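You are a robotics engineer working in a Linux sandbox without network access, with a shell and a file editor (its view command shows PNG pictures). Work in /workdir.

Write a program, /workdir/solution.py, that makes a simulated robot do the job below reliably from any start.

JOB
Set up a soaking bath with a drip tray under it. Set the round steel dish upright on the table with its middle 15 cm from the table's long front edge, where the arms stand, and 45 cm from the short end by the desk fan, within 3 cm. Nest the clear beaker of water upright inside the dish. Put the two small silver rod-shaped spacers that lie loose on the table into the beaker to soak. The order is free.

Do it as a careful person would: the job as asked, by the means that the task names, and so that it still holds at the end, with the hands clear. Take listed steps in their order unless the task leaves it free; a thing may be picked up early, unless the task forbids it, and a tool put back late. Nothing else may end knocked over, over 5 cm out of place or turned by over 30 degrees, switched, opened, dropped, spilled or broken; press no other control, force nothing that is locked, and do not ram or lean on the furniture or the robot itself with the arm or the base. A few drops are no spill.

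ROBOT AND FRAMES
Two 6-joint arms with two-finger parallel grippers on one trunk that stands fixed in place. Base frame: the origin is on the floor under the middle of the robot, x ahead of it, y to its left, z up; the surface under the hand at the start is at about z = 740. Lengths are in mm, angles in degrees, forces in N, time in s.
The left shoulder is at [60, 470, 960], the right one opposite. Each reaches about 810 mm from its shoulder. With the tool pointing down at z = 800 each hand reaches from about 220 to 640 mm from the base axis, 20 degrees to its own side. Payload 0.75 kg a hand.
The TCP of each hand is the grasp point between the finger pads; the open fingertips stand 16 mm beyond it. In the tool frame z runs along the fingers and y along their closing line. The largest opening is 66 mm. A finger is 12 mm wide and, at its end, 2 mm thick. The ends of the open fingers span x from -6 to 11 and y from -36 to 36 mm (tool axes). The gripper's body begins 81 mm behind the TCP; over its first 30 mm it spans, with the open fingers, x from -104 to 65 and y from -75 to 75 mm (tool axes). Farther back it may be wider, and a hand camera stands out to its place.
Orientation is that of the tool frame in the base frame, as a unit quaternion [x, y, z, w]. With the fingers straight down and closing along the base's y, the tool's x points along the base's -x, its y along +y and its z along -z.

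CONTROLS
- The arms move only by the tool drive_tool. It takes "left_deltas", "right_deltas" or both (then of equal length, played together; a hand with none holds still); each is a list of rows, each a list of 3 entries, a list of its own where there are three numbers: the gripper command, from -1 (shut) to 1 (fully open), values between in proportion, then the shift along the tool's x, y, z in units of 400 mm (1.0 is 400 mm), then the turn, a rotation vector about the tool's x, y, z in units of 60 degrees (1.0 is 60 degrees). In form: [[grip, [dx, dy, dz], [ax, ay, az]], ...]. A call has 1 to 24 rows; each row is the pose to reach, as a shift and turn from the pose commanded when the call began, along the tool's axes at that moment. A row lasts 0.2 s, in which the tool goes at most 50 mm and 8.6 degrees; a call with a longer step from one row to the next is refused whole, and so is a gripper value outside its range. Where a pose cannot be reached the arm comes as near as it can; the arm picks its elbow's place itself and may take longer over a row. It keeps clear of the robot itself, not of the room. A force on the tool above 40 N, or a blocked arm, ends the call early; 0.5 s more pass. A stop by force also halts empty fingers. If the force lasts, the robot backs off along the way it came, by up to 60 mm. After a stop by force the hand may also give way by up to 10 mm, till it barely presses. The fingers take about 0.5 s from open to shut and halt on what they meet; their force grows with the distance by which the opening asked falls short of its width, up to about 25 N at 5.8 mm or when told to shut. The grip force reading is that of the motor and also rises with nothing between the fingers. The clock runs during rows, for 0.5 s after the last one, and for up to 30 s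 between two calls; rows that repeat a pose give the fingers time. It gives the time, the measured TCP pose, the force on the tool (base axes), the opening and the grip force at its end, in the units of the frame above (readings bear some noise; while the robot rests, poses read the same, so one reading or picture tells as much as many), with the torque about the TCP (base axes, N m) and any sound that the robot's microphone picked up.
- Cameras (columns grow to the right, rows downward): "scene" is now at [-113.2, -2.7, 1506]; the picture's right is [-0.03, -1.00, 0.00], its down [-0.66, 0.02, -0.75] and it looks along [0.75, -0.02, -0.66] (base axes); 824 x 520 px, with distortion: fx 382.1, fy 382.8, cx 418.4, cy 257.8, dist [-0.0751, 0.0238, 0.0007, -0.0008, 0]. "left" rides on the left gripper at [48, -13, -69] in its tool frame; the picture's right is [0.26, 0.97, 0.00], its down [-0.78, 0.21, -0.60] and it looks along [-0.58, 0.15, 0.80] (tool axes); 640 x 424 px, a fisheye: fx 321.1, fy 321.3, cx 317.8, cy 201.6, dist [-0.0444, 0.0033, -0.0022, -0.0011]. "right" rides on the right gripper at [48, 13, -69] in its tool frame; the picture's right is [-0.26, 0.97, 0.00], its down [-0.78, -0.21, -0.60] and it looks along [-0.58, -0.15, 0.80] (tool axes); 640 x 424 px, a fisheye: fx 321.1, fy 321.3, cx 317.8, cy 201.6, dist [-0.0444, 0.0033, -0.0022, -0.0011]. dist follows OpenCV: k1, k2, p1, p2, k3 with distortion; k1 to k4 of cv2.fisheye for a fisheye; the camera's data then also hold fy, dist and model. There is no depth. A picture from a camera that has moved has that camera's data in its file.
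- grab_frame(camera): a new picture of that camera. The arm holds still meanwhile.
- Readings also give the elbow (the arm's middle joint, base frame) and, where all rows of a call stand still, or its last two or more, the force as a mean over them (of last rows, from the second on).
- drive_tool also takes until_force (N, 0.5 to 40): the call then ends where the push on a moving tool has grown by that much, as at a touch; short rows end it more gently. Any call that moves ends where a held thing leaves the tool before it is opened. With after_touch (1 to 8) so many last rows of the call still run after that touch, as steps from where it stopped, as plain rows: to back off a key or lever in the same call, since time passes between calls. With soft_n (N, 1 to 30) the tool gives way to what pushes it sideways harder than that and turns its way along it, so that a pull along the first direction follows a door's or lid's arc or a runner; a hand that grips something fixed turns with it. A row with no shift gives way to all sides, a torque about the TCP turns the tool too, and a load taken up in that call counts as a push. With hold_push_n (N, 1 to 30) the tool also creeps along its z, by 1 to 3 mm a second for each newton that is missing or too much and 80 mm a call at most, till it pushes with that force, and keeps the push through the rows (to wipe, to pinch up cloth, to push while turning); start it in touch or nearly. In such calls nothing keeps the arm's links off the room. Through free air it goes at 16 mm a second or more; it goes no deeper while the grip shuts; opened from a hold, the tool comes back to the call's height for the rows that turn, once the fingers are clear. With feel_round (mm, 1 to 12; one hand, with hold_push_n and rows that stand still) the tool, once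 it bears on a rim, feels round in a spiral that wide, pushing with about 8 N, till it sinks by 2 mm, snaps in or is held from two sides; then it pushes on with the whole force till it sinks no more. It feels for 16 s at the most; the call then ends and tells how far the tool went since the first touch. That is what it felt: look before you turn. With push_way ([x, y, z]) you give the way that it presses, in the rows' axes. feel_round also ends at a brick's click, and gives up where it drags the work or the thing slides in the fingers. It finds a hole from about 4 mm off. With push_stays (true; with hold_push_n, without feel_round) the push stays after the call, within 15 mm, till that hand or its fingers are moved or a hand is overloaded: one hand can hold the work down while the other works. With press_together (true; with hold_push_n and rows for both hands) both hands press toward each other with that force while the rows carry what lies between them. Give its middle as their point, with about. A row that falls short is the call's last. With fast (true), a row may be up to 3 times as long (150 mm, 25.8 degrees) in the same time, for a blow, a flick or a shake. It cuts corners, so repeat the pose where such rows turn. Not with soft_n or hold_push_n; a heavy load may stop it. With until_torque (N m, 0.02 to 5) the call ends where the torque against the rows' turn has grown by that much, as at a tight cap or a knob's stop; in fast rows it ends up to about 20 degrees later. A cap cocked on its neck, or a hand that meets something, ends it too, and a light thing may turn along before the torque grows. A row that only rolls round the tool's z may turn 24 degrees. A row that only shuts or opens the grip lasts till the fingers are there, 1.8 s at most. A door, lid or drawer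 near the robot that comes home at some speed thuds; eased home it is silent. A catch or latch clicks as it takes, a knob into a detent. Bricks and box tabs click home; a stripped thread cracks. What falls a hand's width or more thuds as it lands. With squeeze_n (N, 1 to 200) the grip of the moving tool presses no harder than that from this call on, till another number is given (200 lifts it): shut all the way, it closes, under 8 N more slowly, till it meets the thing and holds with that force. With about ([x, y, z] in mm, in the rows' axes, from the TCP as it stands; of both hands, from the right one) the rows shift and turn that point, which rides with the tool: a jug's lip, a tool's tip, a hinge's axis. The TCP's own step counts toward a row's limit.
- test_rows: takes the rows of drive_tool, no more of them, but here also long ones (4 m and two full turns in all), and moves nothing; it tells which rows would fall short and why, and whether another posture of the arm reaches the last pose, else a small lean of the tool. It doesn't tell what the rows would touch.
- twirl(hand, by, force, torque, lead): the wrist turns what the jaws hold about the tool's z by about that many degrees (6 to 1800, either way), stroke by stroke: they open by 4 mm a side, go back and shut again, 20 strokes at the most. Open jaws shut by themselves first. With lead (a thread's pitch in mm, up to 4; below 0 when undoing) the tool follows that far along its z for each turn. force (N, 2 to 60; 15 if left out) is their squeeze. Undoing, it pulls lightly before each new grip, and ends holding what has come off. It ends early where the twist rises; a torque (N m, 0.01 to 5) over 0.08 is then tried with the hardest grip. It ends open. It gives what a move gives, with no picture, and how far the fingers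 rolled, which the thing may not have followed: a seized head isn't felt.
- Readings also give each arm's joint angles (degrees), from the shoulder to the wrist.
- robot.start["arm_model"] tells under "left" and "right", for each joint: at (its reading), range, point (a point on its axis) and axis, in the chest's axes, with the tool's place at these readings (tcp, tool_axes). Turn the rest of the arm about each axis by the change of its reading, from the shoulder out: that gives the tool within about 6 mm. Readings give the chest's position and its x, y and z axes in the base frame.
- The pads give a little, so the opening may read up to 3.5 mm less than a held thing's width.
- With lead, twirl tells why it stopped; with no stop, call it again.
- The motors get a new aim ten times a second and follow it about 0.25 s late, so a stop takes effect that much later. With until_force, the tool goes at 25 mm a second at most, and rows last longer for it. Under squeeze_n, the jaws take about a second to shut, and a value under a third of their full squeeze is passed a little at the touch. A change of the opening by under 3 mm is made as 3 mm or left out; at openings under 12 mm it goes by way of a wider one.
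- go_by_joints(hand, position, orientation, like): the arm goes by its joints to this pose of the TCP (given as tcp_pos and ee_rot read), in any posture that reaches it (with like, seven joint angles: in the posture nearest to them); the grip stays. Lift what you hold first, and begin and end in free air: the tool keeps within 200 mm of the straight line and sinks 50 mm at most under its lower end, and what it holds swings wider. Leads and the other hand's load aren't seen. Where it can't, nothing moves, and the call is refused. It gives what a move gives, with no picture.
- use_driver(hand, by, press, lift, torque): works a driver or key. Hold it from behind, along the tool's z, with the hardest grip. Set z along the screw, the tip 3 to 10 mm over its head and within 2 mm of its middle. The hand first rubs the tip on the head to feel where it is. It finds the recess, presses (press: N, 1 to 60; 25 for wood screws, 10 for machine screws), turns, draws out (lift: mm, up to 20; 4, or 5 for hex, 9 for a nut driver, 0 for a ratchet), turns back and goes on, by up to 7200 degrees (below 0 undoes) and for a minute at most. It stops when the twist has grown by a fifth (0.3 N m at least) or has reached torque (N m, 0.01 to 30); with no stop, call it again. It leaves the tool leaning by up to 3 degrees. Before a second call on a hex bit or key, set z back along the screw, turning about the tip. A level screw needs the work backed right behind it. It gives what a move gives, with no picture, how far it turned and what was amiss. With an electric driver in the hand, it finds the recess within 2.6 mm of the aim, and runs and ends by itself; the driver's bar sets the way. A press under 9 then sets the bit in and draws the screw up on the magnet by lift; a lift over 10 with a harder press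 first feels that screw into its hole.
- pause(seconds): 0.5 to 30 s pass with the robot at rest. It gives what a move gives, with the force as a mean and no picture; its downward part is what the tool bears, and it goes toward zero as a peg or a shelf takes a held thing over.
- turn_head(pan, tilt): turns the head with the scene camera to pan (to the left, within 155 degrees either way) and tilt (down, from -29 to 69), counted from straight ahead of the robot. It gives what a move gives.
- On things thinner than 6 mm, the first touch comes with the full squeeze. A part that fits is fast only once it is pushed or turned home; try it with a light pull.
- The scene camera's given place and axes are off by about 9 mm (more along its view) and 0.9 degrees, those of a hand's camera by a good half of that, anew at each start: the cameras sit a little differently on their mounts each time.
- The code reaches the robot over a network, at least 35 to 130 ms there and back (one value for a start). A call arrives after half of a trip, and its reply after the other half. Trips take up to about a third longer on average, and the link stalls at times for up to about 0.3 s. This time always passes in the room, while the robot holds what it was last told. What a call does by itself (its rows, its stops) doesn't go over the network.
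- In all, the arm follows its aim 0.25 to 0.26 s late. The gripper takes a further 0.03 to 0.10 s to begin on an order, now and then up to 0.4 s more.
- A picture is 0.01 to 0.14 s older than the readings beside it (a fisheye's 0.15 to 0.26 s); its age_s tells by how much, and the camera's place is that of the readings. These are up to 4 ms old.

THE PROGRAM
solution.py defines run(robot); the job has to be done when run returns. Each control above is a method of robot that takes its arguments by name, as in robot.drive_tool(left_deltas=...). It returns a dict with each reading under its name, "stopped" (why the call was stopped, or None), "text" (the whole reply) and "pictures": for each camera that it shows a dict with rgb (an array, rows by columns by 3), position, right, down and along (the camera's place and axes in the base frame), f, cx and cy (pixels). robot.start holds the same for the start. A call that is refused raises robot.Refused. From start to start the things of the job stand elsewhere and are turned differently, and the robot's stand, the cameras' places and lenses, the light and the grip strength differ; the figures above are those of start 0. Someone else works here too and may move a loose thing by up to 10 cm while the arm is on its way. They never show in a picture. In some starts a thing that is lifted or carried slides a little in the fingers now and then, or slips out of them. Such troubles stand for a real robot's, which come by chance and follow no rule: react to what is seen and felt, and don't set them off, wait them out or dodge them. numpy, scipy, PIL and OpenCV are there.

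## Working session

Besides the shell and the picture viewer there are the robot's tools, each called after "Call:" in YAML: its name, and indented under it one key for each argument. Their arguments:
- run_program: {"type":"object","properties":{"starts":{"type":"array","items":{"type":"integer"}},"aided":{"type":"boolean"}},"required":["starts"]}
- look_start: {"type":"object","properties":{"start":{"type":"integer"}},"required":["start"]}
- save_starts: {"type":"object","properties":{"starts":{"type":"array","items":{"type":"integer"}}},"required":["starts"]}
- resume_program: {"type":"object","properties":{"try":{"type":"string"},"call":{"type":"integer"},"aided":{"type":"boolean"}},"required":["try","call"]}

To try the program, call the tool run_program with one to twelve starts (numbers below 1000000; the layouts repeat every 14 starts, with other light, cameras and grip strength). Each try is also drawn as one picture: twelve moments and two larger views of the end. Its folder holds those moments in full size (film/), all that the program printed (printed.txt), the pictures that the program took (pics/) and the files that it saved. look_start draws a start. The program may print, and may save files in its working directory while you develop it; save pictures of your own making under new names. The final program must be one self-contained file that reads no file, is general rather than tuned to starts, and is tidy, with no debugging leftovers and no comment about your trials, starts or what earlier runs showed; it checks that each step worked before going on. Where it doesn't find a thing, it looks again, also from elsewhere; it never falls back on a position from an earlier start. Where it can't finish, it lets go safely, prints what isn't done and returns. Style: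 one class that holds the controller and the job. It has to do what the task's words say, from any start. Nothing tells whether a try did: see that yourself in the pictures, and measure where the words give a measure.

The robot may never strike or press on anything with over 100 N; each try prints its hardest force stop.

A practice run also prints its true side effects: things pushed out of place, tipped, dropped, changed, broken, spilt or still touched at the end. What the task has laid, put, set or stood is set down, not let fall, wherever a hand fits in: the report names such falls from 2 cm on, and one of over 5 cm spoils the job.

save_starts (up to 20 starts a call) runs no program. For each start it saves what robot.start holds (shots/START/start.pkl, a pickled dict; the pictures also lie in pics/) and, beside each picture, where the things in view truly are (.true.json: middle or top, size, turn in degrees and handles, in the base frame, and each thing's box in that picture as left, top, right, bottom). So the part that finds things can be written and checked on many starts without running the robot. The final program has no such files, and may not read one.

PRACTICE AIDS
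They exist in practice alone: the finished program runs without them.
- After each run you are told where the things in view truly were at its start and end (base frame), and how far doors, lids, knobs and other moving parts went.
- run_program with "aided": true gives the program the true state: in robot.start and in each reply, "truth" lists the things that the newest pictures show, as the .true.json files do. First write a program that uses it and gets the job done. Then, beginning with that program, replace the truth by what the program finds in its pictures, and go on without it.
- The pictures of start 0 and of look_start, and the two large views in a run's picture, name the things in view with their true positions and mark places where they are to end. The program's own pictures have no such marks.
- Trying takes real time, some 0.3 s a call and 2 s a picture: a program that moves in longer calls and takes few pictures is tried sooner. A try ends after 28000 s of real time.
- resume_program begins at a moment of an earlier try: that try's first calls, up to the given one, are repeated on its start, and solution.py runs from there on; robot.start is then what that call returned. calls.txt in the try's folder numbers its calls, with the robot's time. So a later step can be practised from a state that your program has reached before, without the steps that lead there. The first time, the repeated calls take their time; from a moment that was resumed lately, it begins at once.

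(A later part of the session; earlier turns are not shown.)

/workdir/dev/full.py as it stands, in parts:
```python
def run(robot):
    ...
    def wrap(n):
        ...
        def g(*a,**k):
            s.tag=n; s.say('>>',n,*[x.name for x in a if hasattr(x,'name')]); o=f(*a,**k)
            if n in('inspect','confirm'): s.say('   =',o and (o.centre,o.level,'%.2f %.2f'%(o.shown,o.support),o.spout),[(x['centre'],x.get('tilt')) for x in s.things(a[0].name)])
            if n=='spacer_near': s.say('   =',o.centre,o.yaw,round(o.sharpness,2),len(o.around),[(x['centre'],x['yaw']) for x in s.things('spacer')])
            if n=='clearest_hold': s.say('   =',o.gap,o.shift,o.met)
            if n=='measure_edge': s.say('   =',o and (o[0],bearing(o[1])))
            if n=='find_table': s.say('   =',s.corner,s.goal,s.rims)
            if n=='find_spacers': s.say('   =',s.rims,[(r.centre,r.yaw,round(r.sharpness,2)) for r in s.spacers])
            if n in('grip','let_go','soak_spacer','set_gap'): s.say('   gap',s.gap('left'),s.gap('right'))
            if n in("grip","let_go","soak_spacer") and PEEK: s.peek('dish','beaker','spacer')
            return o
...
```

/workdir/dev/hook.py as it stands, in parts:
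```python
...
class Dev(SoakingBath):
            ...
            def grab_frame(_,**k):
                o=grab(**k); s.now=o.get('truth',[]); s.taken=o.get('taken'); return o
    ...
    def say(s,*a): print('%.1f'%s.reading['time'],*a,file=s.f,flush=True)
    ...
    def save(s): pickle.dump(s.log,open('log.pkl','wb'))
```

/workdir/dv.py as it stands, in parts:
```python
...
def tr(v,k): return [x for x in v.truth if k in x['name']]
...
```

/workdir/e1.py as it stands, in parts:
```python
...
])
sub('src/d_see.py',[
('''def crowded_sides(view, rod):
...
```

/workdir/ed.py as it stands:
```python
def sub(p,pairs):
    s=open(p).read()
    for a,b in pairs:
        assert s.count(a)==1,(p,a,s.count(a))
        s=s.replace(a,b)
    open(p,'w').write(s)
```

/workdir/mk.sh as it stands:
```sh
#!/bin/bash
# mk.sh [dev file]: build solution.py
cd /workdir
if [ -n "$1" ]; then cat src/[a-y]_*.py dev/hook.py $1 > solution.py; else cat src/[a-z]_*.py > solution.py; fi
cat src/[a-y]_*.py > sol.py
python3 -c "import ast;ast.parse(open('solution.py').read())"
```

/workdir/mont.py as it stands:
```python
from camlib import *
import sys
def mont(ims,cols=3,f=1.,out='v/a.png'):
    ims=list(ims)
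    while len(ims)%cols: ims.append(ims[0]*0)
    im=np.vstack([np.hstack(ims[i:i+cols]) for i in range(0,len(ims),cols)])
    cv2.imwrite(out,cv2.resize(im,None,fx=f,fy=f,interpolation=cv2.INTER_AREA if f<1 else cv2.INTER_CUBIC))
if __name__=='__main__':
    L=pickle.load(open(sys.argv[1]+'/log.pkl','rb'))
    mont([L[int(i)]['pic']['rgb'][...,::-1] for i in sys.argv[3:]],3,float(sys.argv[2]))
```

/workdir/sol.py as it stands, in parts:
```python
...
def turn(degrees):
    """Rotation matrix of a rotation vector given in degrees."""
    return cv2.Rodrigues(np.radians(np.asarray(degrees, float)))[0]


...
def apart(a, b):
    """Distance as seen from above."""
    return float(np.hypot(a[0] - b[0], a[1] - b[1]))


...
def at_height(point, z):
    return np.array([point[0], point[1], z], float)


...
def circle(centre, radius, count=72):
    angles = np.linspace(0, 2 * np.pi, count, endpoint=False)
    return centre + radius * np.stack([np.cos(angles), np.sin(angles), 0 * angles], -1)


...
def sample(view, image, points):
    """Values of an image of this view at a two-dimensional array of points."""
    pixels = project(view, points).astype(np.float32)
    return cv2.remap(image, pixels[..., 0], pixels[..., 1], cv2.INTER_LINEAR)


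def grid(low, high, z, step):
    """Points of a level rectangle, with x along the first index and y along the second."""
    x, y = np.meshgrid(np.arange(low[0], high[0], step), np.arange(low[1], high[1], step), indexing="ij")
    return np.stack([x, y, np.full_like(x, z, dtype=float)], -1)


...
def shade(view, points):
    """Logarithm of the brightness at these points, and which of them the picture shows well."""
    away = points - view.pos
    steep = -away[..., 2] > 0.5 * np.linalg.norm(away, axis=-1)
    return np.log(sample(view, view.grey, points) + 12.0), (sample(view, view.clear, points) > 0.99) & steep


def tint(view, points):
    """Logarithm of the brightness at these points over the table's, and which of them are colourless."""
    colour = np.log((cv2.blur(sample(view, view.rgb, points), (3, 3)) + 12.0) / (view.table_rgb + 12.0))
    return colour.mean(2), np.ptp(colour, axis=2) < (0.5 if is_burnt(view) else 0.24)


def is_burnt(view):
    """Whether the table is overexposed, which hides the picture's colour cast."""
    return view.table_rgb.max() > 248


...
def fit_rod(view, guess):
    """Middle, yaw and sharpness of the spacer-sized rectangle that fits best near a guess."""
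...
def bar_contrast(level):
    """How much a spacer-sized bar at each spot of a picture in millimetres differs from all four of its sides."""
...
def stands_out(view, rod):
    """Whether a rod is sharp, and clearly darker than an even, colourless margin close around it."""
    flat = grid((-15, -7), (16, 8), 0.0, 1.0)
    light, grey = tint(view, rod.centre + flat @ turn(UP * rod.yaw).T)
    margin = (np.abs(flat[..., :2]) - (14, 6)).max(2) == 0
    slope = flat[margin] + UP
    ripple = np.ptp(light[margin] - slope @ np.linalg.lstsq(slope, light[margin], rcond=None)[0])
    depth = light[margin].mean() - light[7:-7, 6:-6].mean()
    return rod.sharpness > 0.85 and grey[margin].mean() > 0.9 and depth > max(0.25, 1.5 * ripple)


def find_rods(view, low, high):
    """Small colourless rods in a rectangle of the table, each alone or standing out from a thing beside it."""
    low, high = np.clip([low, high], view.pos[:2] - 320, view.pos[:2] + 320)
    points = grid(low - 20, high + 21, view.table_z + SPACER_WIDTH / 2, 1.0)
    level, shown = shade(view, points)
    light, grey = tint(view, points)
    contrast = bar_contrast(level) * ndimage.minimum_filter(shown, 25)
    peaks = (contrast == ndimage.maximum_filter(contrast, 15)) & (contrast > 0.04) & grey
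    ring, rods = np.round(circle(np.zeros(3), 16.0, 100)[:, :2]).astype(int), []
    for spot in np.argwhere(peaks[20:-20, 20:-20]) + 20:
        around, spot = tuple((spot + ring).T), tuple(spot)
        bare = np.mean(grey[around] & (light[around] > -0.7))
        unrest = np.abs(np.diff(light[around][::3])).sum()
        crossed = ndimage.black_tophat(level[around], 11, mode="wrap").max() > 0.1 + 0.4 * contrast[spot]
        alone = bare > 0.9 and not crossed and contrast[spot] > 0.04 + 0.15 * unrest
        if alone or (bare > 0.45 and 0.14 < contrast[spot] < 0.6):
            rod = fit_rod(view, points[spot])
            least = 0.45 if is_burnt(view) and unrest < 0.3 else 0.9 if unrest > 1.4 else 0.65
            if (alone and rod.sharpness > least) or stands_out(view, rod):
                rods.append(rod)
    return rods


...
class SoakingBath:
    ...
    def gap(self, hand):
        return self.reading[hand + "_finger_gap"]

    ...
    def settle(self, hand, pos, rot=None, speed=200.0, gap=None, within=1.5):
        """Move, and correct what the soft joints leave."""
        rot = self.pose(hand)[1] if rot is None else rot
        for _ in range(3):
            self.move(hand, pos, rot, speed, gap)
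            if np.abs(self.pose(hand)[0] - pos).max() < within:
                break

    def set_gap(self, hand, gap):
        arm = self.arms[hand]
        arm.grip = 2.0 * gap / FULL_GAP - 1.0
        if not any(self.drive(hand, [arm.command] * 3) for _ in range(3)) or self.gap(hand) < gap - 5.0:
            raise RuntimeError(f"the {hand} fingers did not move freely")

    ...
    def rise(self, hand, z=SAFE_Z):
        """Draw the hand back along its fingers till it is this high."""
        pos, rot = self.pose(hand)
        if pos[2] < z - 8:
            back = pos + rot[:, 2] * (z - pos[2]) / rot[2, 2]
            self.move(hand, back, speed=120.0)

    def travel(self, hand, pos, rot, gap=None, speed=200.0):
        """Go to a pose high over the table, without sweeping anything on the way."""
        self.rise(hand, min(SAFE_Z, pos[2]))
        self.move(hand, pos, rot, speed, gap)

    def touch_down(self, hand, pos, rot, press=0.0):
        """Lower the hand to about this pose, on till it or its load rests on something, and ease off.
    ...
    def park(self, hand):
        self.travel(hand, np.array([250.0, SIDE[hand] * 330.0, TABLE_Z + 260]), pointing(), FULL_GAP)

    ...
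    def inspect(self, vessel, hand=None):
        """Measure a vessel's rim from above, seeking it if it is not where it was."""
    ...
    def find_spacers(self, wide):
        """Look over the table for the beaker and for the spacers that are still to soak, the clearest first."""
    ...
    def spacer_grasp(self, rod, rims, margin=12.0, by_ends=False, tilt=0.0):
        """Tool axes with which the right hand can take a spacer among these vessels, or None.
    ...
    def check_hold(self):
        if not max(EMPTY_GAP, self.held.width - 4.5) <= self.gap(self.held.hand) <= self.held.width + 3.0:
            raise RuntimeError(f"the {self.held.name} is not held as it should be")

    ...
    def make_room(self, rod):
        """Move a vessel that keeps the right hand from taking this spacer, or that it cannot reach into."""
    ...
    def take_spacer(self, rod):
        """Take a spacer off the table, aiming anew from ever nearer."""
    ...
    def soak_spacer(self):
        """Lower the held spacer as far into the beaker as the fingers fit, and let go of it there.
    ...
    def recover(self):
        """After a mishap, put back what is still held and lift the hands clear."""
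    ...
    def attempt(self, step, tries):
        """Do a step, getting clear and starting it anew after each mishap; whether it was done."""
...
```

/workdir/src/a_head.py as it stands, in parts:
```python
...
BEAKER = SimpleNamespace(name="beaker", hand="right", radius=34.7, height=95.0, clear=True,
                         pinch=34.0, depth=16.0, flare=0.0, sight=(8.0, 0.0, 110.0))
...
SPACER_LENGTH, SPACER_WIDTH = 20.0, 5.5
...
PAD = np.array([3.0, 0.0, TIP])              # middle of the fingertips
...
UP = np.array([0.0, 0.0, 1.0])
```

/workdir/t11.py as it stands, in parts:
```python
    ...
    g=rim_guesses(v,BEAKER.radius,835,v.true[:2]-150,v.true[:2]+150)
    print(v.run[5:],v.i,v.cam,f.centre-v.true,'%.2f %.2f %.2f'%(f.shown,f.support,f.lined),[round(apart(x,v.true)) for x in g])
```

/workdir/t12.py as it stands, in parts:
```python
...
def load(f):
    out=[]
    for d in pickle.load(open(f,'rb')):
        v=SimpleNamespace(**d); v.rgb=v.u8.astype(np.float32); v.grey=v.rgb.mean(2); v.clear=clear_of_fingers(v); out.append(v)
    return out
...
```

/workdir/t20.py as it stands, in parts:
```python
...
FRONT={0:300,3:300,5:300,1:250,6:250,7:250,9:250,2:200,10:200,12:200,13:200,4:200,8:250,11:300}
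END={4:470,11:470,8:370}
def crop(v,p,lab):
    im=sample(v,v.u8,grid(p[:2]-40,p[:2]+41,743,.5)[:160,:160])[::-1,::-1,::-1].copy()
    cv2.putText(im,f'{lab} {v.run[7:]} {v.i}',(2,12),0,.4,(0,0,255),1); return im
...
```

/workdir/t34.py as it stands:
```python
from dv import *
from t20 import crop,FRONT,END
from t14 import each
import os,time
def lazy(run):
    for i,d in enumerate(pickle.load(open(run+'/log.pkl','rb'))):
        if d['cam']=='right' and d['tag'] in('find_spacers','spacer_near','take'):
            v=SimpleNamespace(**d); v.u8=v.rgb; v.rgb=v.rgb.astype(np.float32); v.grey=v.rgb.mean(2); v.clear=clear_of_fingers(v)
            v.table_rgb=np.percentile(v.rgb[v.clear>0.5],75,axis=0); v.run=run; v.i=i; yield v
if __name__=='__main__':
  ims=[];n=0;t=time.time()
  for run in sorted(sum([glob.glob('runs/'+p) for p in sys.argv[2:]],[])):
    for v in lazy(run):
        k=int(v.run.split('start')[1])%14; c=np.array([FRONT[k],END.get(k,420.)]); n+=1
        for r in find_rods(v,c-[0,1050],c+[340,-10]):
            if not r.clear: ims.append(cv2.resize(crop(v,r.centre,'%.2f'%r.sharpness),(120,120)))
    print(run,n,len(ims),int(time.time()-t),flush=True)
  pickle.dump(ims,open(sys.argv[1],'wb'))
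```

```bash
cd /workdir; cat > dev/near.py <<'EOF'
def run(robot):
    s=Dev(robot)
    def sp():
        s.robot.grab_frame(camera='scene'); a=list(s.now); s.robot.grab_frame(camera='right'); a+=s.now
        return {x['name']+str(np.round(x.get('centre',[0]))):(x.get('centre'),x.get('yaw')) for x in a if any(k in x['name'] for k in('spacer','orange cell t','green'))}
    S=np.array([x for x in robot.start['truth'] if 'strip' in x['name']][0]['top'],float)
    s.attempt(s.prepare,3); s.park('left')
    near0=s.spacer_near
    def near1(*a):
        o=near0(*a); s.say('   seen',o.centre,o.yaw,len(o.around)); return o
    s.spacer_near=near1
    ch=s.clearest_hold
    def ch1(r):
        o=ch(r); s.say('   HOLD',o.gap,o.width,o.shift,o.met,o.rot[:,2]*100); print('[hold',o.gap,o.shift[:2],o.met,end='] '); return o
    s.clearest_hold=ch1
    def fetch(target=None):
        s.tag='find_spacers'; s.find_spacers(False); s.inspect(BEAKER); s.tag='take'
        rod=min(s.spacers,key=lambda r:apart(r.centre,target)) if target is not None else max(s.spacers,key=lambda r:apart(r.centre,s.rims['beaker']))
        if target is not None and apart(rod.centre,target)>35: raise RuntimeError('not detected')
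        s.make_room(rod); s.take_spacer(rod)
    s.attempt(lambda:fetch() or True,4)
    for name,off,yaw in[('t13',(132,-85),90),('t6',(139,-85),90),('t4',(141,-75),90),('d45',(126,-85),45),('d65',(128,-85),65),('d25',(127,-85),25),('d-45',(127,-85),135),('board',(136,50),90),('board7',(140,50),90),('last',(133,-85),90)]:
        if not s.held: break
        t=at_height(S+[*off,0],743); ends=s.held.width>10
        if not ends: t[0]=min(t[0],S[0]+134)
        rot=s.spacer_grasp(SimpleNamespace(centre=t,yaw=yaw),s.rims,8.,ends)
        if rot is None: print(name,'no room'); continue
        rot=turn([0,-15 if ends else -11,0])@rot; pos=t-rot@PAD
        try:
            s.travel('right',pos+130*UP,rot); s.settle('right',pos-30*rot[:,2],rot,within=1.); s.check_hold()
            h=[v for k,v in sp().items() if 'spacer' in k and v[0][2]>747]
            if h: pos=pos+at_height(t-30*rot[:,2]-h[0][0],0)
            s.settle('right',pos-10*rot[:,2],rot,within=1.)
            s.touch_down('right',pos+2*UP,rot); s.set_gap('right',s.held.width+6.5); s.held=None; s.rise('right')
        except RuntimeError as e: print(name,'placing',e); s.recover()
        a=sp(); near=min([v for k,v in a.items() if 'spacer' in k],key=lambda v:apart(v[0],t),default=(t,0))
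        s.say('PLACED',name); print(name,'true',np.array(near[0][:2])-S[:2],near[1],end=' ')
        ok=s.attempt(lambda:fetch(np.array(near[0])) or True,2); print('ok',ok,'gap',s.gap('right'),'t',s.reading['time'])
        if not ok: s.attempt(lambda:fetch() or True,3)
    if s.held: s.attempt(s.soak_spacer,1) if 0 else s.soak_spacer()
    s.attempt(s.clear_hands,2); s.save()
EOF
./mk.sh dev/near.py
```

```text
(no output)
```

Call:
run_program:
  starts: [10,13]
  aided: true

```text
start 10: the program ran to its end; ended at 824 s after 544 calls; force stops 1, the hardest at 40 N; side effects: none; picture: runs/019_start10/film.png
truly, at the start (base frame, mm): steel parts dish middle [337.0, 126.0, 761.0], turned -172.0 degrees; table front strip top [335.0, -170.0, 740.0], turned -90.0 degrees; lab beaker middle [245.0, -249.0, 787.0], turned 176.0 degrees; 20 mm steel spacer middle [369.0, -170.0, 743.0], turned 13.0 degrees; 20 mm steel spacer middle [455.0, -144.0, 743.0], turned -136.0 degrees; green rechargeable cell middle [483.0, -355.0, 747.0], turned -95.0 degrees; cell tester button middle [506.0, -250.0, 763.0], slid to -0.0 (shut 0.0, open 2.0); blue rechargeable cell middle [525.0, -358.0, 747.0], turned -91.0 degrees; blue memory card middle [490.0, -440.0, 741.0], turned -98.0 degrees; orange rechargeable cell middle [559.0, -361.0, 747.0], turned -87.0 degrees; orange cell tester middle [535.0, -250.0, 754.0], turned -90.0 degrees; black memory card middle [550.0, -440.0, 741.0], turned -84.0 degrees; purple rechargeable cell middle [601.0, -364.0, 747.0], turned -83.0 degrees; soldering iron middle [581.0, 50.0, 778.0], turned -90.0 degrees; kitchen scale tare button middle [475.0, 245.0, 759.0], slid to -0.0 (shut 0.0, open 2.0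); sponge middle [530.0, 155.0, 756.0]
truly, at the end (base frame, mm): steel parts dish middle [337.0, 126.0, 761.0], turned -172.0 degrees; table front strip top [335.0, -170.0, 740.0], turned -90.0 degrees; lab beaker middle [245.0, -249.0, 787.0], turned 176.0 degrees; 20 mm steel spacer middle [478.0, -117.0, 743.0], turned 96.0 degrees; 20 mm steel spacer middle [486.0, -254.0, 743.0], turned -90.0 degrees; kitchen scale tare button middle [475.0, 245.0, 759.0], slid to -0.0 (shut 0.0, open 2.0); green rechargeable cell middle [483.0, -355.0, 747.0], turned -95.0 degrees; cell tester button middle [516.0, -250.0, 763.0], slid to -0.0 (shut 0.0, open 2.0); blue memory card middle [490.0, -440.0, 741.0], turned -98.0 degrees; blue rechargeable cell middle [525.0, -358.0, 747.0], turned -91.0 degrees; kitchen scale middle [561.0, 300.0, 749.0], turned -90.0 degrees; orange cell tester middle [545.0, -250.0, 754.0], turned -89.0 degrees; sponge middle [530.0, 155.0, 756.0]; orange rechargeable cell middle [559.0, -361.0, 747.0], turned -87.0 degrees; black memory card middle [550.0, -440.0, 741.0], turned -84.0 degrees; green practice board middle [505.0, -104.0, 744.0], turned -84.0 degrees
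truly, parts that move: cell tester button slides from 0 (shut) to 2 (open) mm: -0 at the start, -0 to -0 on the way, -0 at the end; kitchen scale tare button slides from 0 (shut) to 2 (open) mm: -0 at the start, -0 to -0 on the way, -0 at the end; desk fan vanes turns from 0 (shut) to 180 (open) degrees: 0 at the start, 0 to 0 on the way, 0 at the end; soldering heat dial turns from 0 (shut) to 200 (open) degrees: 0 at the start, 0 to 0 on the way, 0 at the end; card writer button slides from 0 (shut) to 2 (open) mm: -0 at the start, -0 to -0 on the way, -0 at the end; soldering station switch slides from 0 (shut) to 14 (open) mm: 0 at the start, 0 to 0 on the way, 0 at the end; cell charger lid turns from 0 (shut) to 110 (open) degrees: -0 at the start, -0 to -0 on the way, -0 at the end
[hold 24.0 [0. 0.] 0] t13 true [132. -84.] -90.0 [hold 31.0 [0. 0.] 0] ok True gap 19.4 t 180.4
t6 true [143. -85.] -89.0 Mishap: not detected.
Mishap: not detected.
ok False gap 65.9 t 247.9
[hold 24.0 [0. 0.] 0] t4 true [138. -73.] 90.0 [hold 31.0 [0. 0.] 0] ok True gap 19.4 t 366.2
d45 true [129. -84.] 48.0 [hold 24.0 [-2.2 -2. ] 0] ok True gap 4.8 t 431.1
d65 true [129. -84.] 65.0 [hold 18.0 [-2.7  1.2] 0] ok True gap 5.1 t 498.0
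d25 true [129. -84.] 26.0 [hold 24.0 [0. 0.] 0] ok True gap 5.1 t 559.6
d-45 true [132. -84.] -45.0 [hold 24.0 [-2.2  2.1] 0] ok True gap 5.1 t 621.8
board true [138.  50.] 91.0 [hold 31.0 [-3.   0.4] 0] Mishap: the spacer is not held as it should be.
Mishap: the spacer is no longer where it was.
ok False gap 23.8 t 727.9
[hold 31.0 [-2.7 -1.3] 25] Mishap: the spacer is not held as it should be.
Mishap: max() iterable argument is empty.
Mishap: max() iterable argument is empty.

start 13: the program ran to its end; ended at 989 s after 627 calls; force stops 0; side effects: none; picture: runs/019_start13/film.png
truly, at the start (base frame, mm): steel parts dish middle [338.0, 89.0, 761.0], turned 83.0 degrees; table front strip top [335.0, -170.0, 740.0], turned -90.0 degrees; lab beaker middle [286.0, -257.0, 787.0], turned 0.0 degrees; 20 mm steel spacer middle [432.0, -224.0, 743.0], turned 88.0 degrees; 20 mm steel spacer middle [455.0, -86.0, 743.0], turned -146.0 degrees; cell tester button middle [506.0, -250.0, 763.0], slid to -0.0 (shut 0.0, open 2.0); soldering iron middle [581.0, 50.0, 778.0], turned -90.0 degrees; green rechargeable cell middle [483.0, -355.0, 747.0], turned -95.0 degrees; sponge middle [530.0, 155.0, 756.0]; orange cell tester middle [535.0, -250.0, 754.0], turned -90.0 degrees; kitchen scale tare button middle [475.0, 245.0, 759.0], slid to -0.0 (shut 0.0, open 2.0); blue rechargeable cell middle [525.0, -358.0, 747.0], turned -91.0 degrees; soldering iron cord middle [542.0, -13.0, 748.0]; soldering iron rest middle [568.0, 50.0, 761.0], turned -90.0 degrees; orange rechargeable cell middle [559.0, -361.0, 747.0], turned -87.0 degrees; blue memory card middle [490.0, -440.0, 741.0], turned -98.0 degrees
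truly, at the end (base frame, mm): steel parts dish middle [338.0, 89.0, 761.0], turned 83.0 degrees; table front strip top [335.0, -170.0, 740.0], turned -90.0 degrees; lab beaker middle [286.0, -257.0, 787.0], turned 0.0 degrees; 20 mm steel spacer middle [288.0, -257.0, 747.0], turned 84.0 degrees; 20 mm steel spacer middle [483.0, -254.0, 743.0], turned -90.0 degrees; kitchen scale tare button middle [475.0, 245.0, 759.0], slid to -0.0 (shut 0.0, open 2.0); green rechargeable cell middle [483.0, -355.0, 747.0], turned -95.0 degrees; cell tester button middle [513.0, -250.0, 763.0], slid to -0.0 (shut 0.0, open 2.0); blue memory card middle [490.0, -440.0, 741.0], turned -98.0 degrees; blue rechargeable cell middle [525.0, -358.0, 747.0], turned -91.0 degrees; orange cell tester middle [542.0, -250.0, 754.0], turned -90.0 degrees; kitchen scale middle [561.0, 300.0, 749.0], turned -90.0 degrees; orange rechargeable cell middle [559.0, -361.0, 747.0], turned -87.0 degrees; sponge middle [530.0, 155.0, 756.0]; black memory card middle [550.0, -440.0, 741.0], turned -84.0 degrees; green practice board middle [514.0, -120.0, 744.0], turned -86.0 degrees
truly, parts that move: cell tester button slides from 0 (shut) to 2 (open) mm: -0 at the start, -0 to -0 on the way, -0 at the end; kitchen scale tare button slides from 0 (shut) to 2 (open) mm: -0 at the start, -0 to -0 on the way, -0 at the end; desk fan vanes turns from 0 (shut) to 180 (open) degrees: 0 at the start, 0 to 0 on the way, 0 at the end; soldering heat dial turns from 0 (shut) to 200 (open) degrees: 0 at the start, 0 to 0 on the way, 0 at the end; card writer button slides from 0 (shut) to 2 (open) mm: -0 at the start, -0 to -0 on the way, -0 at the end; soldering station switch slides from 0 (shut) to 14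 (open) mm: 0 at the start, 0 to 0 on the way, 0 at the end; cell charger lid turns from 0 (shut) to 110 (open) degrees: -0 at the start, -0 to -0 on the way, -0 at the end
[hold 24.0 [0. 0.] 0] t13 true [133. -85.] -90.0 [hold 31.0 [0. 0.] 0] ok True gap 19.2 t 174.6
t6 true [143. -84.] -93.0 Mishap: not detected.
Mishap: not detected.
ok False gap 66.0 t 244.4
[hold 24.0 [-0.  0.] 0] t4 true [137. -73.] 89.0 Mishap: min() iterable argument is empty.
[hold 31.0 [0. 0.] 3] ok True gap 19.2 t 386.8
d45 true [127. -84.] 46.0 [hold 24.0 [-2.2 -2. ] 0] ok True gap 1.6 t 451.8
d65 true [132. -85.] 61.0 [hold 31.0 [-2.6  1.5] 4] ok True gap 19.2 t 523.7
d25 true [131. -83.] 25.0 Mishap: min() iterable argument is empty.
Mishap: min() iterable argument is empty.
ok False gap 66.0 t 594.5
[hold 24.0 [0. 0.] 4] d-45 true [128. -85.] -46.0 [hold 24.0 [-2.2  2.1] 0] ok True gap 4.8 t 700.4
board true [135.  54.] 90.0 [hold 31.0 [0. 0.] 11] ok True gap 19.2 t 779.4
board7 true [143.  50.] 90.0 Mishap: min() iterable argument is empty.
Mishap: min() iterable argument is empty.
ok False gap 66.0 t 850.2
[hold 31.0 [-3.  -0.1] 0] last true [135. -82.] 88.0 [hold 31.0 [0. 0.] 0] ok True gap 19.2 t 970.4
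```

```bash
cd /workdir; cat t20.py | head -30; grep -n "PLACED" runs/019_start1[03]/log.txt | tr '\n' ' '
```

```text
from dv import *
from t14 import each
import sys,time
FRONT={0:300,3:300,5:300,1:250,6:250,7:250,9:250,2:200,10:200,12:200,13:200,4:200,8:250,11:300}
END={4:470,11:470,8:370}
def crop(v,p,lab):
    im=sample(v,v.u8,grid(p[:2]-40,p[:2]+41,743,.5)[:160,:160])[::-1,::-1,::-1].copy()
    cv2.putText(im,f'{lab} {v.run[7:]} {v.i}',(2,12),0,.4,(0,0,255),1); return im
def evaluate(fn,f='v/right.pkl',show=True,tol=22):
    hit=tot=0; miss=[]; fp=[]; per={}; T=[]
    for v in each(f):
        k=int(v.run.split('start')[1])%14; c=np.array([FRONT[k],END.get(k,420.)])
        lo,hi=c-[0,1050],c+[340,-10]
        rods=fn(v,lo,hi)
        sp=[np.array(x['centre']) for x in tr(v,'spacer')]
        bk=[np.array(x['centre']) for x in tr(v,'beaker')]
        def hid(p): return any(off_path(b,p,crossing(v,p,835.))<42 for b in bk)
        for p in sp:
            if p[2]>745 or hid(p) or not shade(v,grid(p[:2]-17,p[:2]+17,743,2.))[1].all(): continue
            near=[r for r in rods if apart(r.centre,p)<tol]; ok=bool(near); tot+=1; hit+=ok
            per.setdefault((v.run[5:],tuple(p[:2])),[]).append(ok)
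            if not ok: miss.append((crop(v,p,'M'),))
            else: T.append(near[0].sharpness)
        for r in rods:
            if not any(apart(r.centre,p)<tol for p in sp) and not hid(r.centre): fp.append((crop(v,r.centre,'F%.2f'%r.sharpness),))
    print('recall',hit,tot,'fp',len(fp),'true sharp',np.round(np.percentile(T,[0,5,50]),2).tolist(),'worst',sorted([(sum(x),len(x),k[0]) for k,x in per.items() if sum(x)<.7*len(x)])[:10])
    if show:
        ims=[m[0] for m in miss[:30]+fp[:30]]
        if ims: mont(ims,10,1)
if __name__=='__main__':
runs/019_start10/log.txt:86:123.5 PLACED t13 runs/019_start10/log.txt:133:199.3 PLACED t6 runs/019_start10/log.txt:205:311.4 PLACED t4 runs/019_start10/log.txt:249:385.0 PLACED d45 runs/019_start10/log.txt:294:452.1 PLACED d65 runs/019_start10/log.txt:337:517.9 PLACED d25 runs/019_start10/log.txt:380:579.4 PLACED d-45 runs/019_start10/log.txt:423:647.4 PLACED board runs/019_start13/log.txt:80:120.8 PLACED t13 runs/019_start13/log.txt:122:193.5 PLACED t6 runs/019_start13/log.txt:193:310.3 PLACED t4 runs/019_start13/log.txt:248:405.9 PLACED d45 runs/019_start13/log.txt:289:469.9 PLACED d65 runs/019_start13/log.txt:334:544.9 PLACED d25 runs/019_start13/log.txt:404:656.2 PLACED d-45 runs/019_start13/log.txt:448:727.1 PLACED board runs/019_start13/log.txt:493:801.4 PLACED board7 runs/019_start13/log.txt:565:919.9 PLACED last 
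```

```bash
cd /workdir; cat > t40.py <<'EOF'
from t34 import *
cases=[('019_start10',199,247,(478,-255)),('019_start13',193,244,(478,-254)),('019_start13',544,594,(466,-253)),('019_start13',801,850,(478,-120))]
ims=[];keep=[]
for run,t0,t1,p in cases:
    row=[]
    for v in lazy('runs/'+run):
        if t0<v.time<t1 and v.tag=='find_spacers':
            P=np.array([*p,743.])
            if shade(v,grid(P[:2]-12,P[:2]+12,743,2.))[1].all() and len(row)<4:
                im=sample(v,v.u8,grid(P[:2]-40,P[:2]+40,743,1/3)[:240,:240])[::-1,::-1,::-1].copy(); row.append(im); keep.append((v,P))
    ims+=row+[row[0]*0]*(4-len(row))
mont(ims,4,1); pickle.dump(keep,open('v/touch.pkl','wb'))
EOF
python3 t40.py
```

```text
(no output)
```

View /workdir/v/a.png

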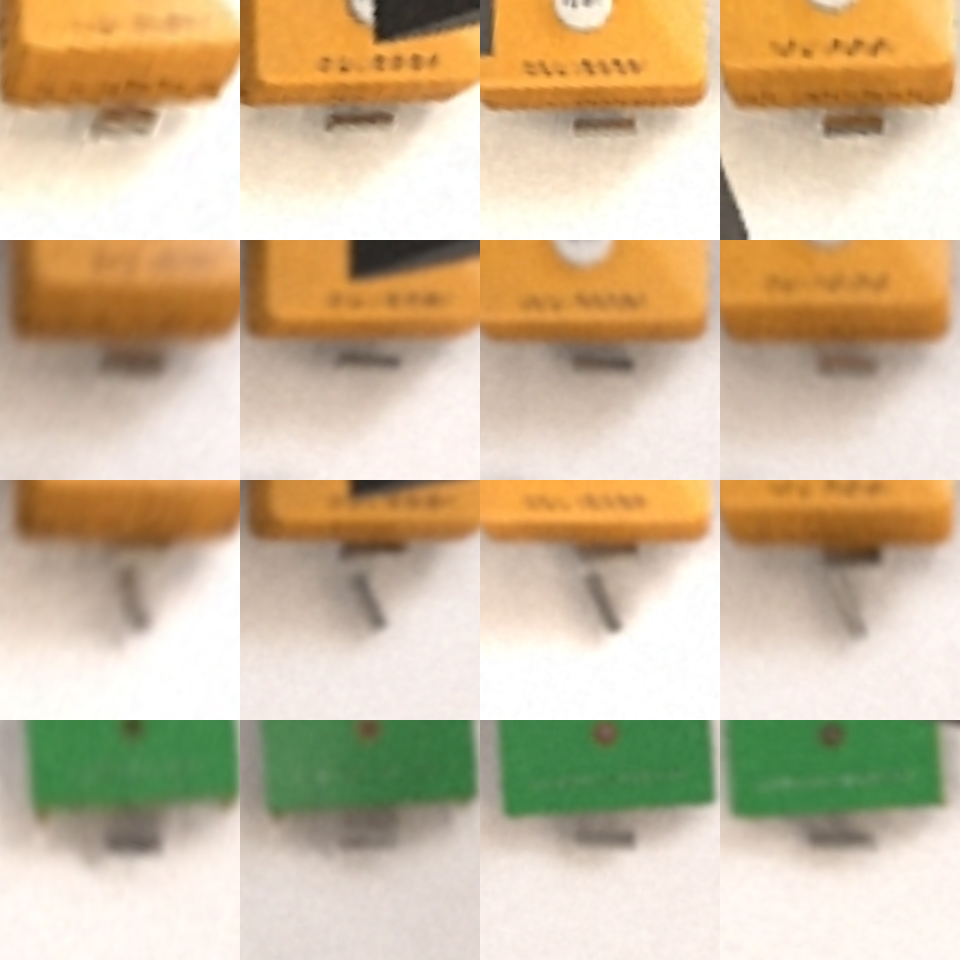

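```bash
cd /workdir; cat > t41.py <<'EOF'
from t34 import *
def cands(view,low,high):
    low, high = np.clip([low, high], view.pos[:2] - 320, view.pos[:2] + 320)
    points = grid(low - 20, high + 21, view.table_z + SPACER_WIDTH / 2, 1.0)
    level, shown = shade(view, points); light, grey = tint(view, points)
    contrast = bar_contrast(level) * ndimage.minimum_filter(shown, 25)
    peaks = (contrast == ndimage.maximum_filter(contrast, 15)) & (contrast > 0.07)
    ring = np.round(circle(np.zeros(3), 16.0, 100)[:, :2]).astype(int)
    for spot in np.argwhere(peaks[20:-20, 20:-20]) + 20:
        around, spot = tuple((spot + ring).T), tuple(spot)
        bare = np.mean(grey[around] & (light[around] > -0.7))
        if bare>.3:
            rod=fit_rod(view,points[spot]); flat = grid((-16, -9), (17, 10), 0.0, 1.0)
            P=rod.centre + flat @ turn(UP * rod.yaw).T
            yield dict(c=rod.centre,yaw=rod.yaw,sharp=rod.sharpness,bare=bare,con=contrast[spot],g=grey[spot],col=np.log((sample(view,view.rgb,P)+12)/(view.table_rgb+12)).astype(np.float16),burnt=is_burnt(view),im=cv2.resize(crop(view,rod.centre,''),(100,100)))
out=[];t=time.time()
for run in sorted(sum([glob.glob('runs/'+p) for p in sys.argv[2:]],[])):
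    for v in lazy(run):
        if v.tag!='find_spacers': continue
        k=int(v.run.split('start')[1])%14; c=np.array([FRONT[k],END.get(k,420.)])
        old=find_rods(v,c-[0,1050],c+[340,-10]) 
        for d in cands(v,c-[0,1050],c+[340,-10]):
            d.update(run=run,i=v.i,time=v.time,old=any(apart(r.centre,d['c'])<5 for r in old),true=[x['centre'] for x in tr(v,'spacer')],ves=[x['centre'] for x in tr(v,'beaker')+tr(v,'dish')]); out.append(d)
        if time.time()-t>540: break
    print(run,len(out),int(time.time()-t),flush=True)
pickle.dump(out,open(sys.argv[1],'wb'))
EOF
(OMP_NUM_THREADS=1 python3 t41.py v/c1.pkl '014*' > v/c1.txt 2>&1 &) ; OMP_NUM_THREADS=1 python3 t41.py v/c2.pkl '019*' | tail -2; sleep 20; tail -2 v/c1.txt
```

```text
runs/019_start10 2229 486
runs/019_start13 2448 542
runs/014_start110 2618 555
runs/014_start111 2637 560
```

```bash
cd /workdir; cat v/c1.txt | tr '\n' ' '; cat > t42.py <<'EOF'
from dv import *
D=pickle.load(open('v/c1.pkl','rb'))+pickle.load(open('v/c2.pkl','rb'))
flat = grid((-16, -9), (17, 10), 0.0, 1.0); X,Y=flat[...,0],flat[...,1]
def feats(d):
    col=cv2.blur(d['col'].astype(np.float32),(3,3)); light=col.mean(2); grey=np.ptp(col,axis=2)<(.5 if d['burnt'] else .24); top=col.max(2)
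    edge=(np.abs(flat[...,:2])-(14,6)).max(2)==0; core=(np.abs(X)<=8)&(np.abs(Y)<=1); best=None
    for s in(1,-1):
        m=edge&(s*Y>=0); sl=flat[m]+UP
        rip=np.ptp(light[m]-sl@np.linalg.lstsq(sl,light[m],rcond=None)[0]); ends=min(light[(X==e*14)&(np.abs(Y)<=1)].mean() for e in(1,-1))
        depth=min(ends,light[m].mean())-light[core].mean(); far=top[(np.abs(X)<=8)&(s*Y==-5)].mean()-top[core].mean()
        f=dict(rip=rip,depth=depth,far=far,grey=grey[m].mean(),lev=light[m].mean(),sat=np.ptp(col,axis=2)[m].mean())
        if best is None or f['lev']>best['lev']: best=f
    return best
for d in D:
    d.update(feats(d)); d['pos']=any(apart(p,d['c'])<14 for p in d['true']); d['hid']=any(apart(p,d['c'])<(90 if p[2]<770 else 60) for p in d['ves'])
if __name__=='__main__':
  P=[d for d in D if d['pos'] and not d['old'] and '019' in d['run']]; N=[d for d in D if not d['pos'] and not d['hid'] and not d['old']]
  print(len(P),len(N))
  ok=lambda d:d['sharp']>.7 and d['depth']>max(.2,1.0*d['rip']) and d['far']>.12 and d['lev']>-.6 and d['sat']<.3
  print(sum(map(ok,P)),sum(map(ok,N)))
  def lab(d,c):
    im=d['im'].copy(); cv2.putText(im,'%.2f %.2f'%(d['sharp'],d['depth']),(1,10),0,.35,c,1); cv2.putText(im,'%.2f %.2f %.2f'%(d['rip'],d['far'],d['sat']),(1,96),0,.35,c,1); return im
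  mont([lab(d,(0,130,0)) for d in P if ok(d)][::2][:24]+[lab(d,(255,0,0)) for d in P if not ok(d)][:36]+[lab(d,(0,0,255)) for d in N if ok(d)][:48],12,1)
EOF
python3 t42.py
```

```text
runs/014_start100 129 27 runs/014_start101 713 160 runs/014_start102 870 189 runs/014_start103 1023 219 runs/014_start104 1150 246 runs/014_start105 1293 272 runs/014_start106 1584 336 runs/014_start107 2558 540 runs/014_start108 2590 547 runs/014_start109 2606 551 runs/014_start110 2618 555 runs/014_start111 2637 560 116 3976
66 219
```

View /workdir/v/a.png

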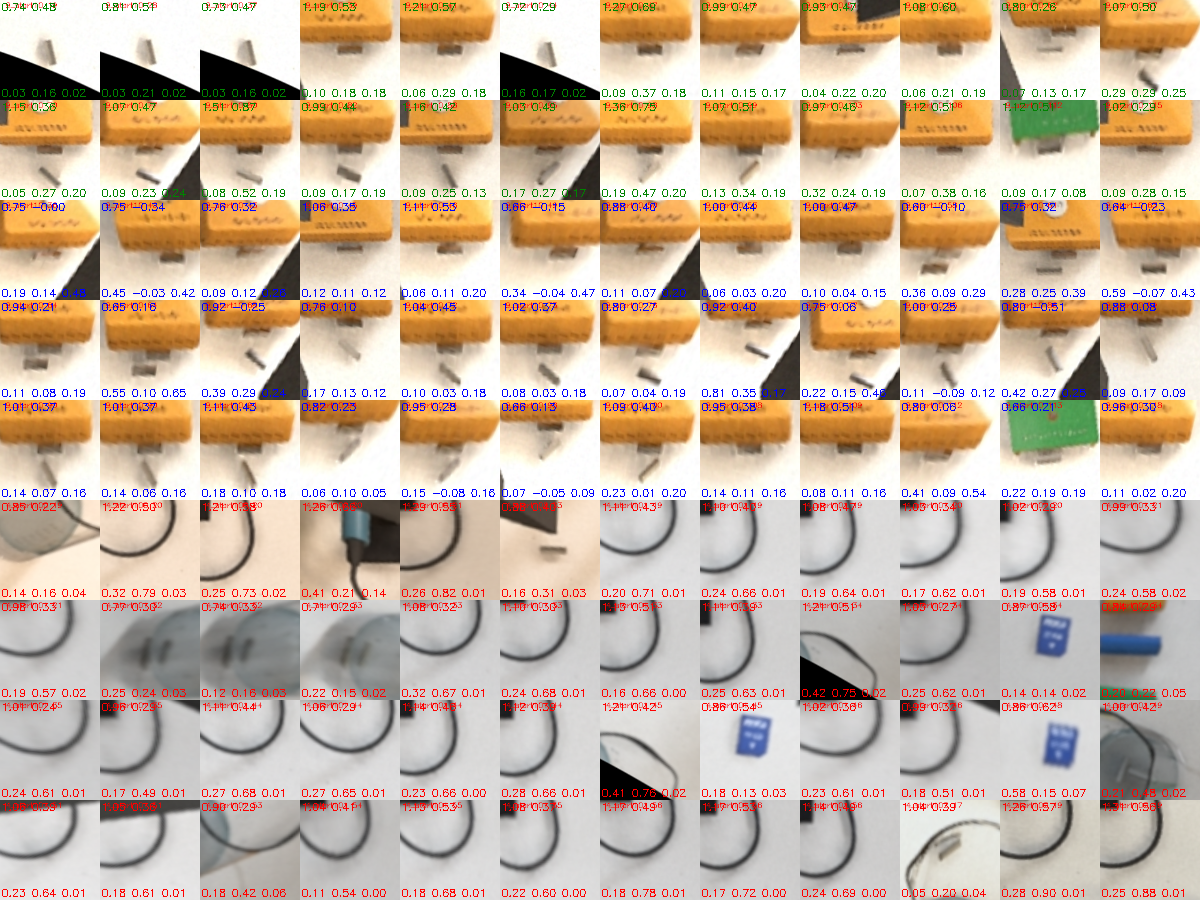

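```bash
cd /workdir; cat > t43.py <<'EOF'
from t42 import *
def beside(d):
    col=cv2.blur(d['col'].astype(np.float32),(3,3)); light=col.mean(2); sat=np.ptp(col,axis=2)
    core=(np.abs(X)<=8)&(np.abs(Y)<=1); out=[]
    for s in(1,-1):
        free=((np.abs(flat[...,:2])-(14,6)).max(2)==0)&(s*Y>=0); wall=(s*Y==-9)
        out.append((light[free].min()-light[core].mean(),np.percentile(sat[wall],40),sat[core].mean(),sat[free].mean(),light[free].mean()))
    return max(out,key=lambda o:o[1])
for d in D: d['b']=beside(d)
P=[d for d in D if d['pos'] and not d['old'] and '019' in d['run'] and d['b'][1]>.3]; N=[d for d in D if not d['pos'] and not d['hid'] and not d['old']]
def lab(d,c):
    im=d['im'].copy(); im[:14]=255; cv2.putText(im,'%.2f %.2f %.2f'%(d['sharp'],*d['b'][:2]),(1,10),0,.35,c,1); cv2.putText(im,'%.2f %.2f %.2f'%d['b'][2:],(1,96),0,.35,c,1); return im
for sh,dp,w in[(.7,.1,.35),(.8,.1,.35),(.8,.15,.5),(.7,.15,.35)]:
    ok=lambda d:d['sharp']>sh and d['b'][0]>dp and d['b'][1]>max(w,1.4*d['b'][2]) and d['b'][4]>-.6
    print(sh,dp,w,len(P),sum(map(ok,P)),sum(map(ok,N)),'13:',sum(ok(d) for d in P if '13' in d['run']))
mont([lab(d,(255,0,0)) for d in P if not ok(d)][-24:]+[lab(d,(0,0,255)) for d in N if ok(d)][:24],12,1)
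EOF
python3 t43.py
```

```text
0.7 0.1 0.35 95 75 64 13: 0
0.8 0.1 0.35 95 73 49 13: 0
0.8 0.15 0.5 95 72 41 13: 0
0.7 0.15 0.35 95 75 53 13: 0
```

View /workdir/v/a.png

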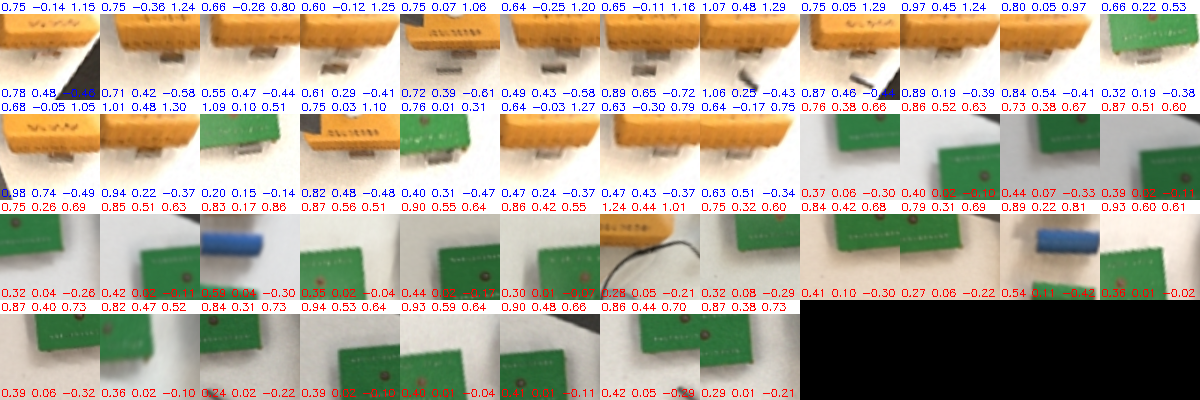

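```bash
cd /workdir; cat > t43.py <<'EOF'
from t42 import *
E=[]
for v,Pt in pickle.load(open('v/touch.pkl','rb')):
    rod=max((fit_rod(v,Pt+[dx,dy,0]) for dx in(0,) for dy in(-4,)),key=lambda r:r.sharpness)
    P=rod.centre + flat @ turn(UP * rod.yaw).T
    from t20 import crop
    E.append(dict(run=v.run,sharp=rod.sharpness,col=np.log((sample(v,v.rgb,P)+12)/(v.table_rgb+12)),im=cv2.resize(crop(v,rod.centre,''),(100,100))))
def beside(d):
    col=cv2.blur(d['col'].astype(np.float32),(3,3)); light=col.mean(2); sat=np.ptp(col,axis=2)
    core=(np.abs(X)<=8)&(np.abs(Y)<=1); out=[]
    for s in(1,-1):
        free=((np.abs(flat[...,:2])-(14,6)).max(2)==0)&(s*Y>=0); wall=(s*Y==-9)
        out.append((light[free].min()-light[core].mean(),sat[wall].min(),sat[core].mean(),sat[free].mean(),light[free].mean()))
    return max(out,key=lambda o:o[1])
for d in D+E: d['b']=beside(d)
P=[d for d in D if d['pos'] and not d['old'] and '019' in d['run'] and d['b'][1]>.3]; N=[d for d in D if not d['pos'] and not d['hid'] and not d['old']]
def lab(d,c):
    im=d['im'].copy(); im[:14]=255; cv2.putText(im,'%.2f %.2f %.2f'%(d['sharp'],*d['b'][:2]),(1,10),0,.35,c,1); cv2.putText(im,'%.2f %.2f %.2f'%d['b'][2:],(1,96),0,.35,c,1); return im
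for sh,dp,w in[(.7,.1,.35),(.8,.1,.35),(.8,.15,.5),(.6,.1,.3)]:
    ok=lambda d:d['sharp']>sh and d['b'][0]>dp and d['b'][1]>max(w,1.2*d['b'][2]) and d['b'][4]>-.7
    print(sh,dp,w,len(P),sum(map(ok,P)),sum(map(ok,N)),'E',sum(map(ok,E)))
mont([lab(d,(255,0,0)) for d in E]+[lab(d,(0,0,255)) for d in N if ok(d)][:20],12,1)
EOF
python3 t43.py
```

```text
0.7 0.1 0.35 87 76 1 E 8
0.8 0.1 0.35 87 74 0 E 6
0.8 0.15 0.5 87 74 0 E 4
0.6 0.1 0.3 87 78 1 E 8
```

View /workdir/v/a.png

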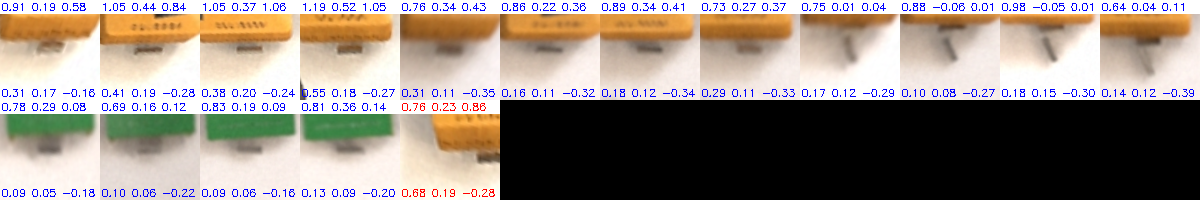

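```bash
cd /workdir; cat >> t43.py <<'EOF'
Q=[d for d in P if ok(d)]
print('bare',np.percentile([d['bare'] for d in Q],[0,10,50,90,100])*100,'con',np.percentile([d['con'] for d in Q],[0,10,50,90,100])*100,'g',np.mean([d['g'] for d in Q]))
print('gate',np.mean([.45<d['bare']<.85 and .1<d['con']<.6 for d in D]), np.mean([.45<d['bare'] and .14<d['con']<.6 and d['g'] for d in D]))
EOF
python3 t43.py | tail -2
```

```text
bare [39. 48. 52. 59. 69.] con [ 7.  12.7 19.  28.1 45. ] g 0.08974358974358974
gate 0.3166175024582104 0.39469026548672564
```

```bash
cd /workdir; cat > e2.py <<'EOF'
from ed import sub
sub('src/d_see.py',[
('''    """Logarithm of the brightness at these points over the table's, and which of them are colourless."""
    colour = np.log((cv2.blur(sample(view, view.rgb, points), (3, 3)) + 12.0) / (view.table_rgb + 12.0))
    return colour.mean(2), np.ptp(colour, axis=2) < (0.5 if is_burnt(view) else 0.24)
''','''    """Logarithm of the brightness at these points over the table's, their colour, and which are colourless."""
    channels = np.log((cv2.blur(sample(view, view.rgb, points), (3, 3)) + 12.0) / (view.table_rgb + 12.0))
    colour = np.ptp(channels, axis=2)
    return channels.mean(2), colour, colour < (0.5 if is_burnt(view) else 0.24)
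'''),
('''    light, grey = tint(view, rod.centre + flat @ turn(UP * rod.yaw).T)
    margin''','''    light, _, grey = tint(view, rod.centre + flat @ turn(UP * rod.yaw).T)
    margin'''),
('''    return rod.sharpness > 0.85 and grey[margin].mean() > 0.9 and depth > max(0.25, 1.5 * ripple)
''','''    return rod.sharpness > 0.85 and grey[margin].mean() > 0.9 and depth > max(0.25, 1.5 * ripple)


def lies_along(view, rod, side):
    """Whether a rod has a coloured thing all along one side, and is darker than the table on its other three."""
    flat = grid((-16, -13), (17, 14), 0.0, 1.0)
    light, colour, _ = tint(view, rod.centre + (flat * [1, side, 1]) @ turn(UP * rod.yaw).T)
    core = (np.abs(flat[..., :2]) <= (8, 1)).all(2)
    margin = ((np.abs(flat[..., :2]) - (14, 6)).max(2) == 0) & (flat[..., 1] <= 0)
    return (rod.sharpness > 0.77 and light[margin].min() > light[core].mean() + 0.12 and light[margin].mean() > -0.7
            and colour[:, -7:].max(1).min() > max(0.4, 1.3 * colour[core].mean()))
'''),
('''    light, grey = tint(view, points)
    contrast''','''    light, _, grey = tint(view, points)
    contrast'''),
('''(contrast > 0.04) & grey
''','''(contrast > 0.04)
'''),
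('''        alone = bare > 0.9 and not crossed and contrast[spot] > 0.04 + 0.15 * unrest
        if alone or (bare > 0.45 and 0.14 < contrast[spot] < 0.6):
''','''        alone = grey[spot] and bare > 0.9 and not crossed and contrast[spot] > 0.04 + 0.15 * unrest
        if alone or (bare > 0.45 and 0.14 < contrast[spot] < 0.6):
'''),
('''            if (alone and rod.sharpness > least) or stands_out(view, rod):
''','''            if ((alone and rod.sharpness > least) or (grey[spot] and stands_out(view, rod))
                    or any(lies_along(view, rod, side) for side in (1, -1))):
'''),
('''    light, grey = tint(view, points)
    beyond''','''    light, _, grey = tint(view, points)
    beyond'''),
])
EOF
python3 e2.py; ./mk.sh dev/near.py; cat > t44.py <<'EOF'
from t34 import *
import sol
mode=sys.argv[1]; ims=[]; t=time.time(); n=0
if mode=='pos':
    for v,P in pickle.load(open('v/touch.pkl','rb')):
        print([(r.centre[:2],r.yaw) for r in find_rods(v,P[:2]-15,P[:2]+15)],end='; ')
else:
    hits=[]; la=sol.lies_along
    def la1(v,r,s):
        o=la(v,r,s)
        if o and not any(apart(x['centre'],r.centre)<14 for x in tr(v,'spacer')): ims.append(crop(v,r.centre,'%.2f'%r.sharpness))
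        return o
    sol.lies_along=la1
    for run in sorted(sum([glob.glob('runs/'+p) for p in sys.argv[2:]],[])):
        for v in lazy(run):
            if time.time()-t>500: break
            k=int(v.run.split('start')[1])%14; c=np.array([FRONT[k],END.get(k,420.)]); n+=1
            find_rods(v,c-[0,1050],c+[340,-10])
    print(n,len(ims),time.time()-t)
    if ims: mont(ims[:32],8,1,mode)
EOF
export OMP_NUM_THREADS=1; python3 t44.py pos; (python3 t44.py v/b.png '014_start10[0-5]' &  python3 t44.py v/a.png '014_start10[6-9]' '014_start11*'; wait)
```

```text
[]; [(array([ 478.3, -256.2]), -96.0)]; []; [(array([ 476.2, -259.5]), -90.0)]; []; [(array([ 477.6, -257.2]), -96.0)]; [(array([ 476.4, -255.2]), -94.0)]; []; []; []; []; []; []; []; []; []; 81 1 167.32621788978577
193 1 392.9691638946533
```

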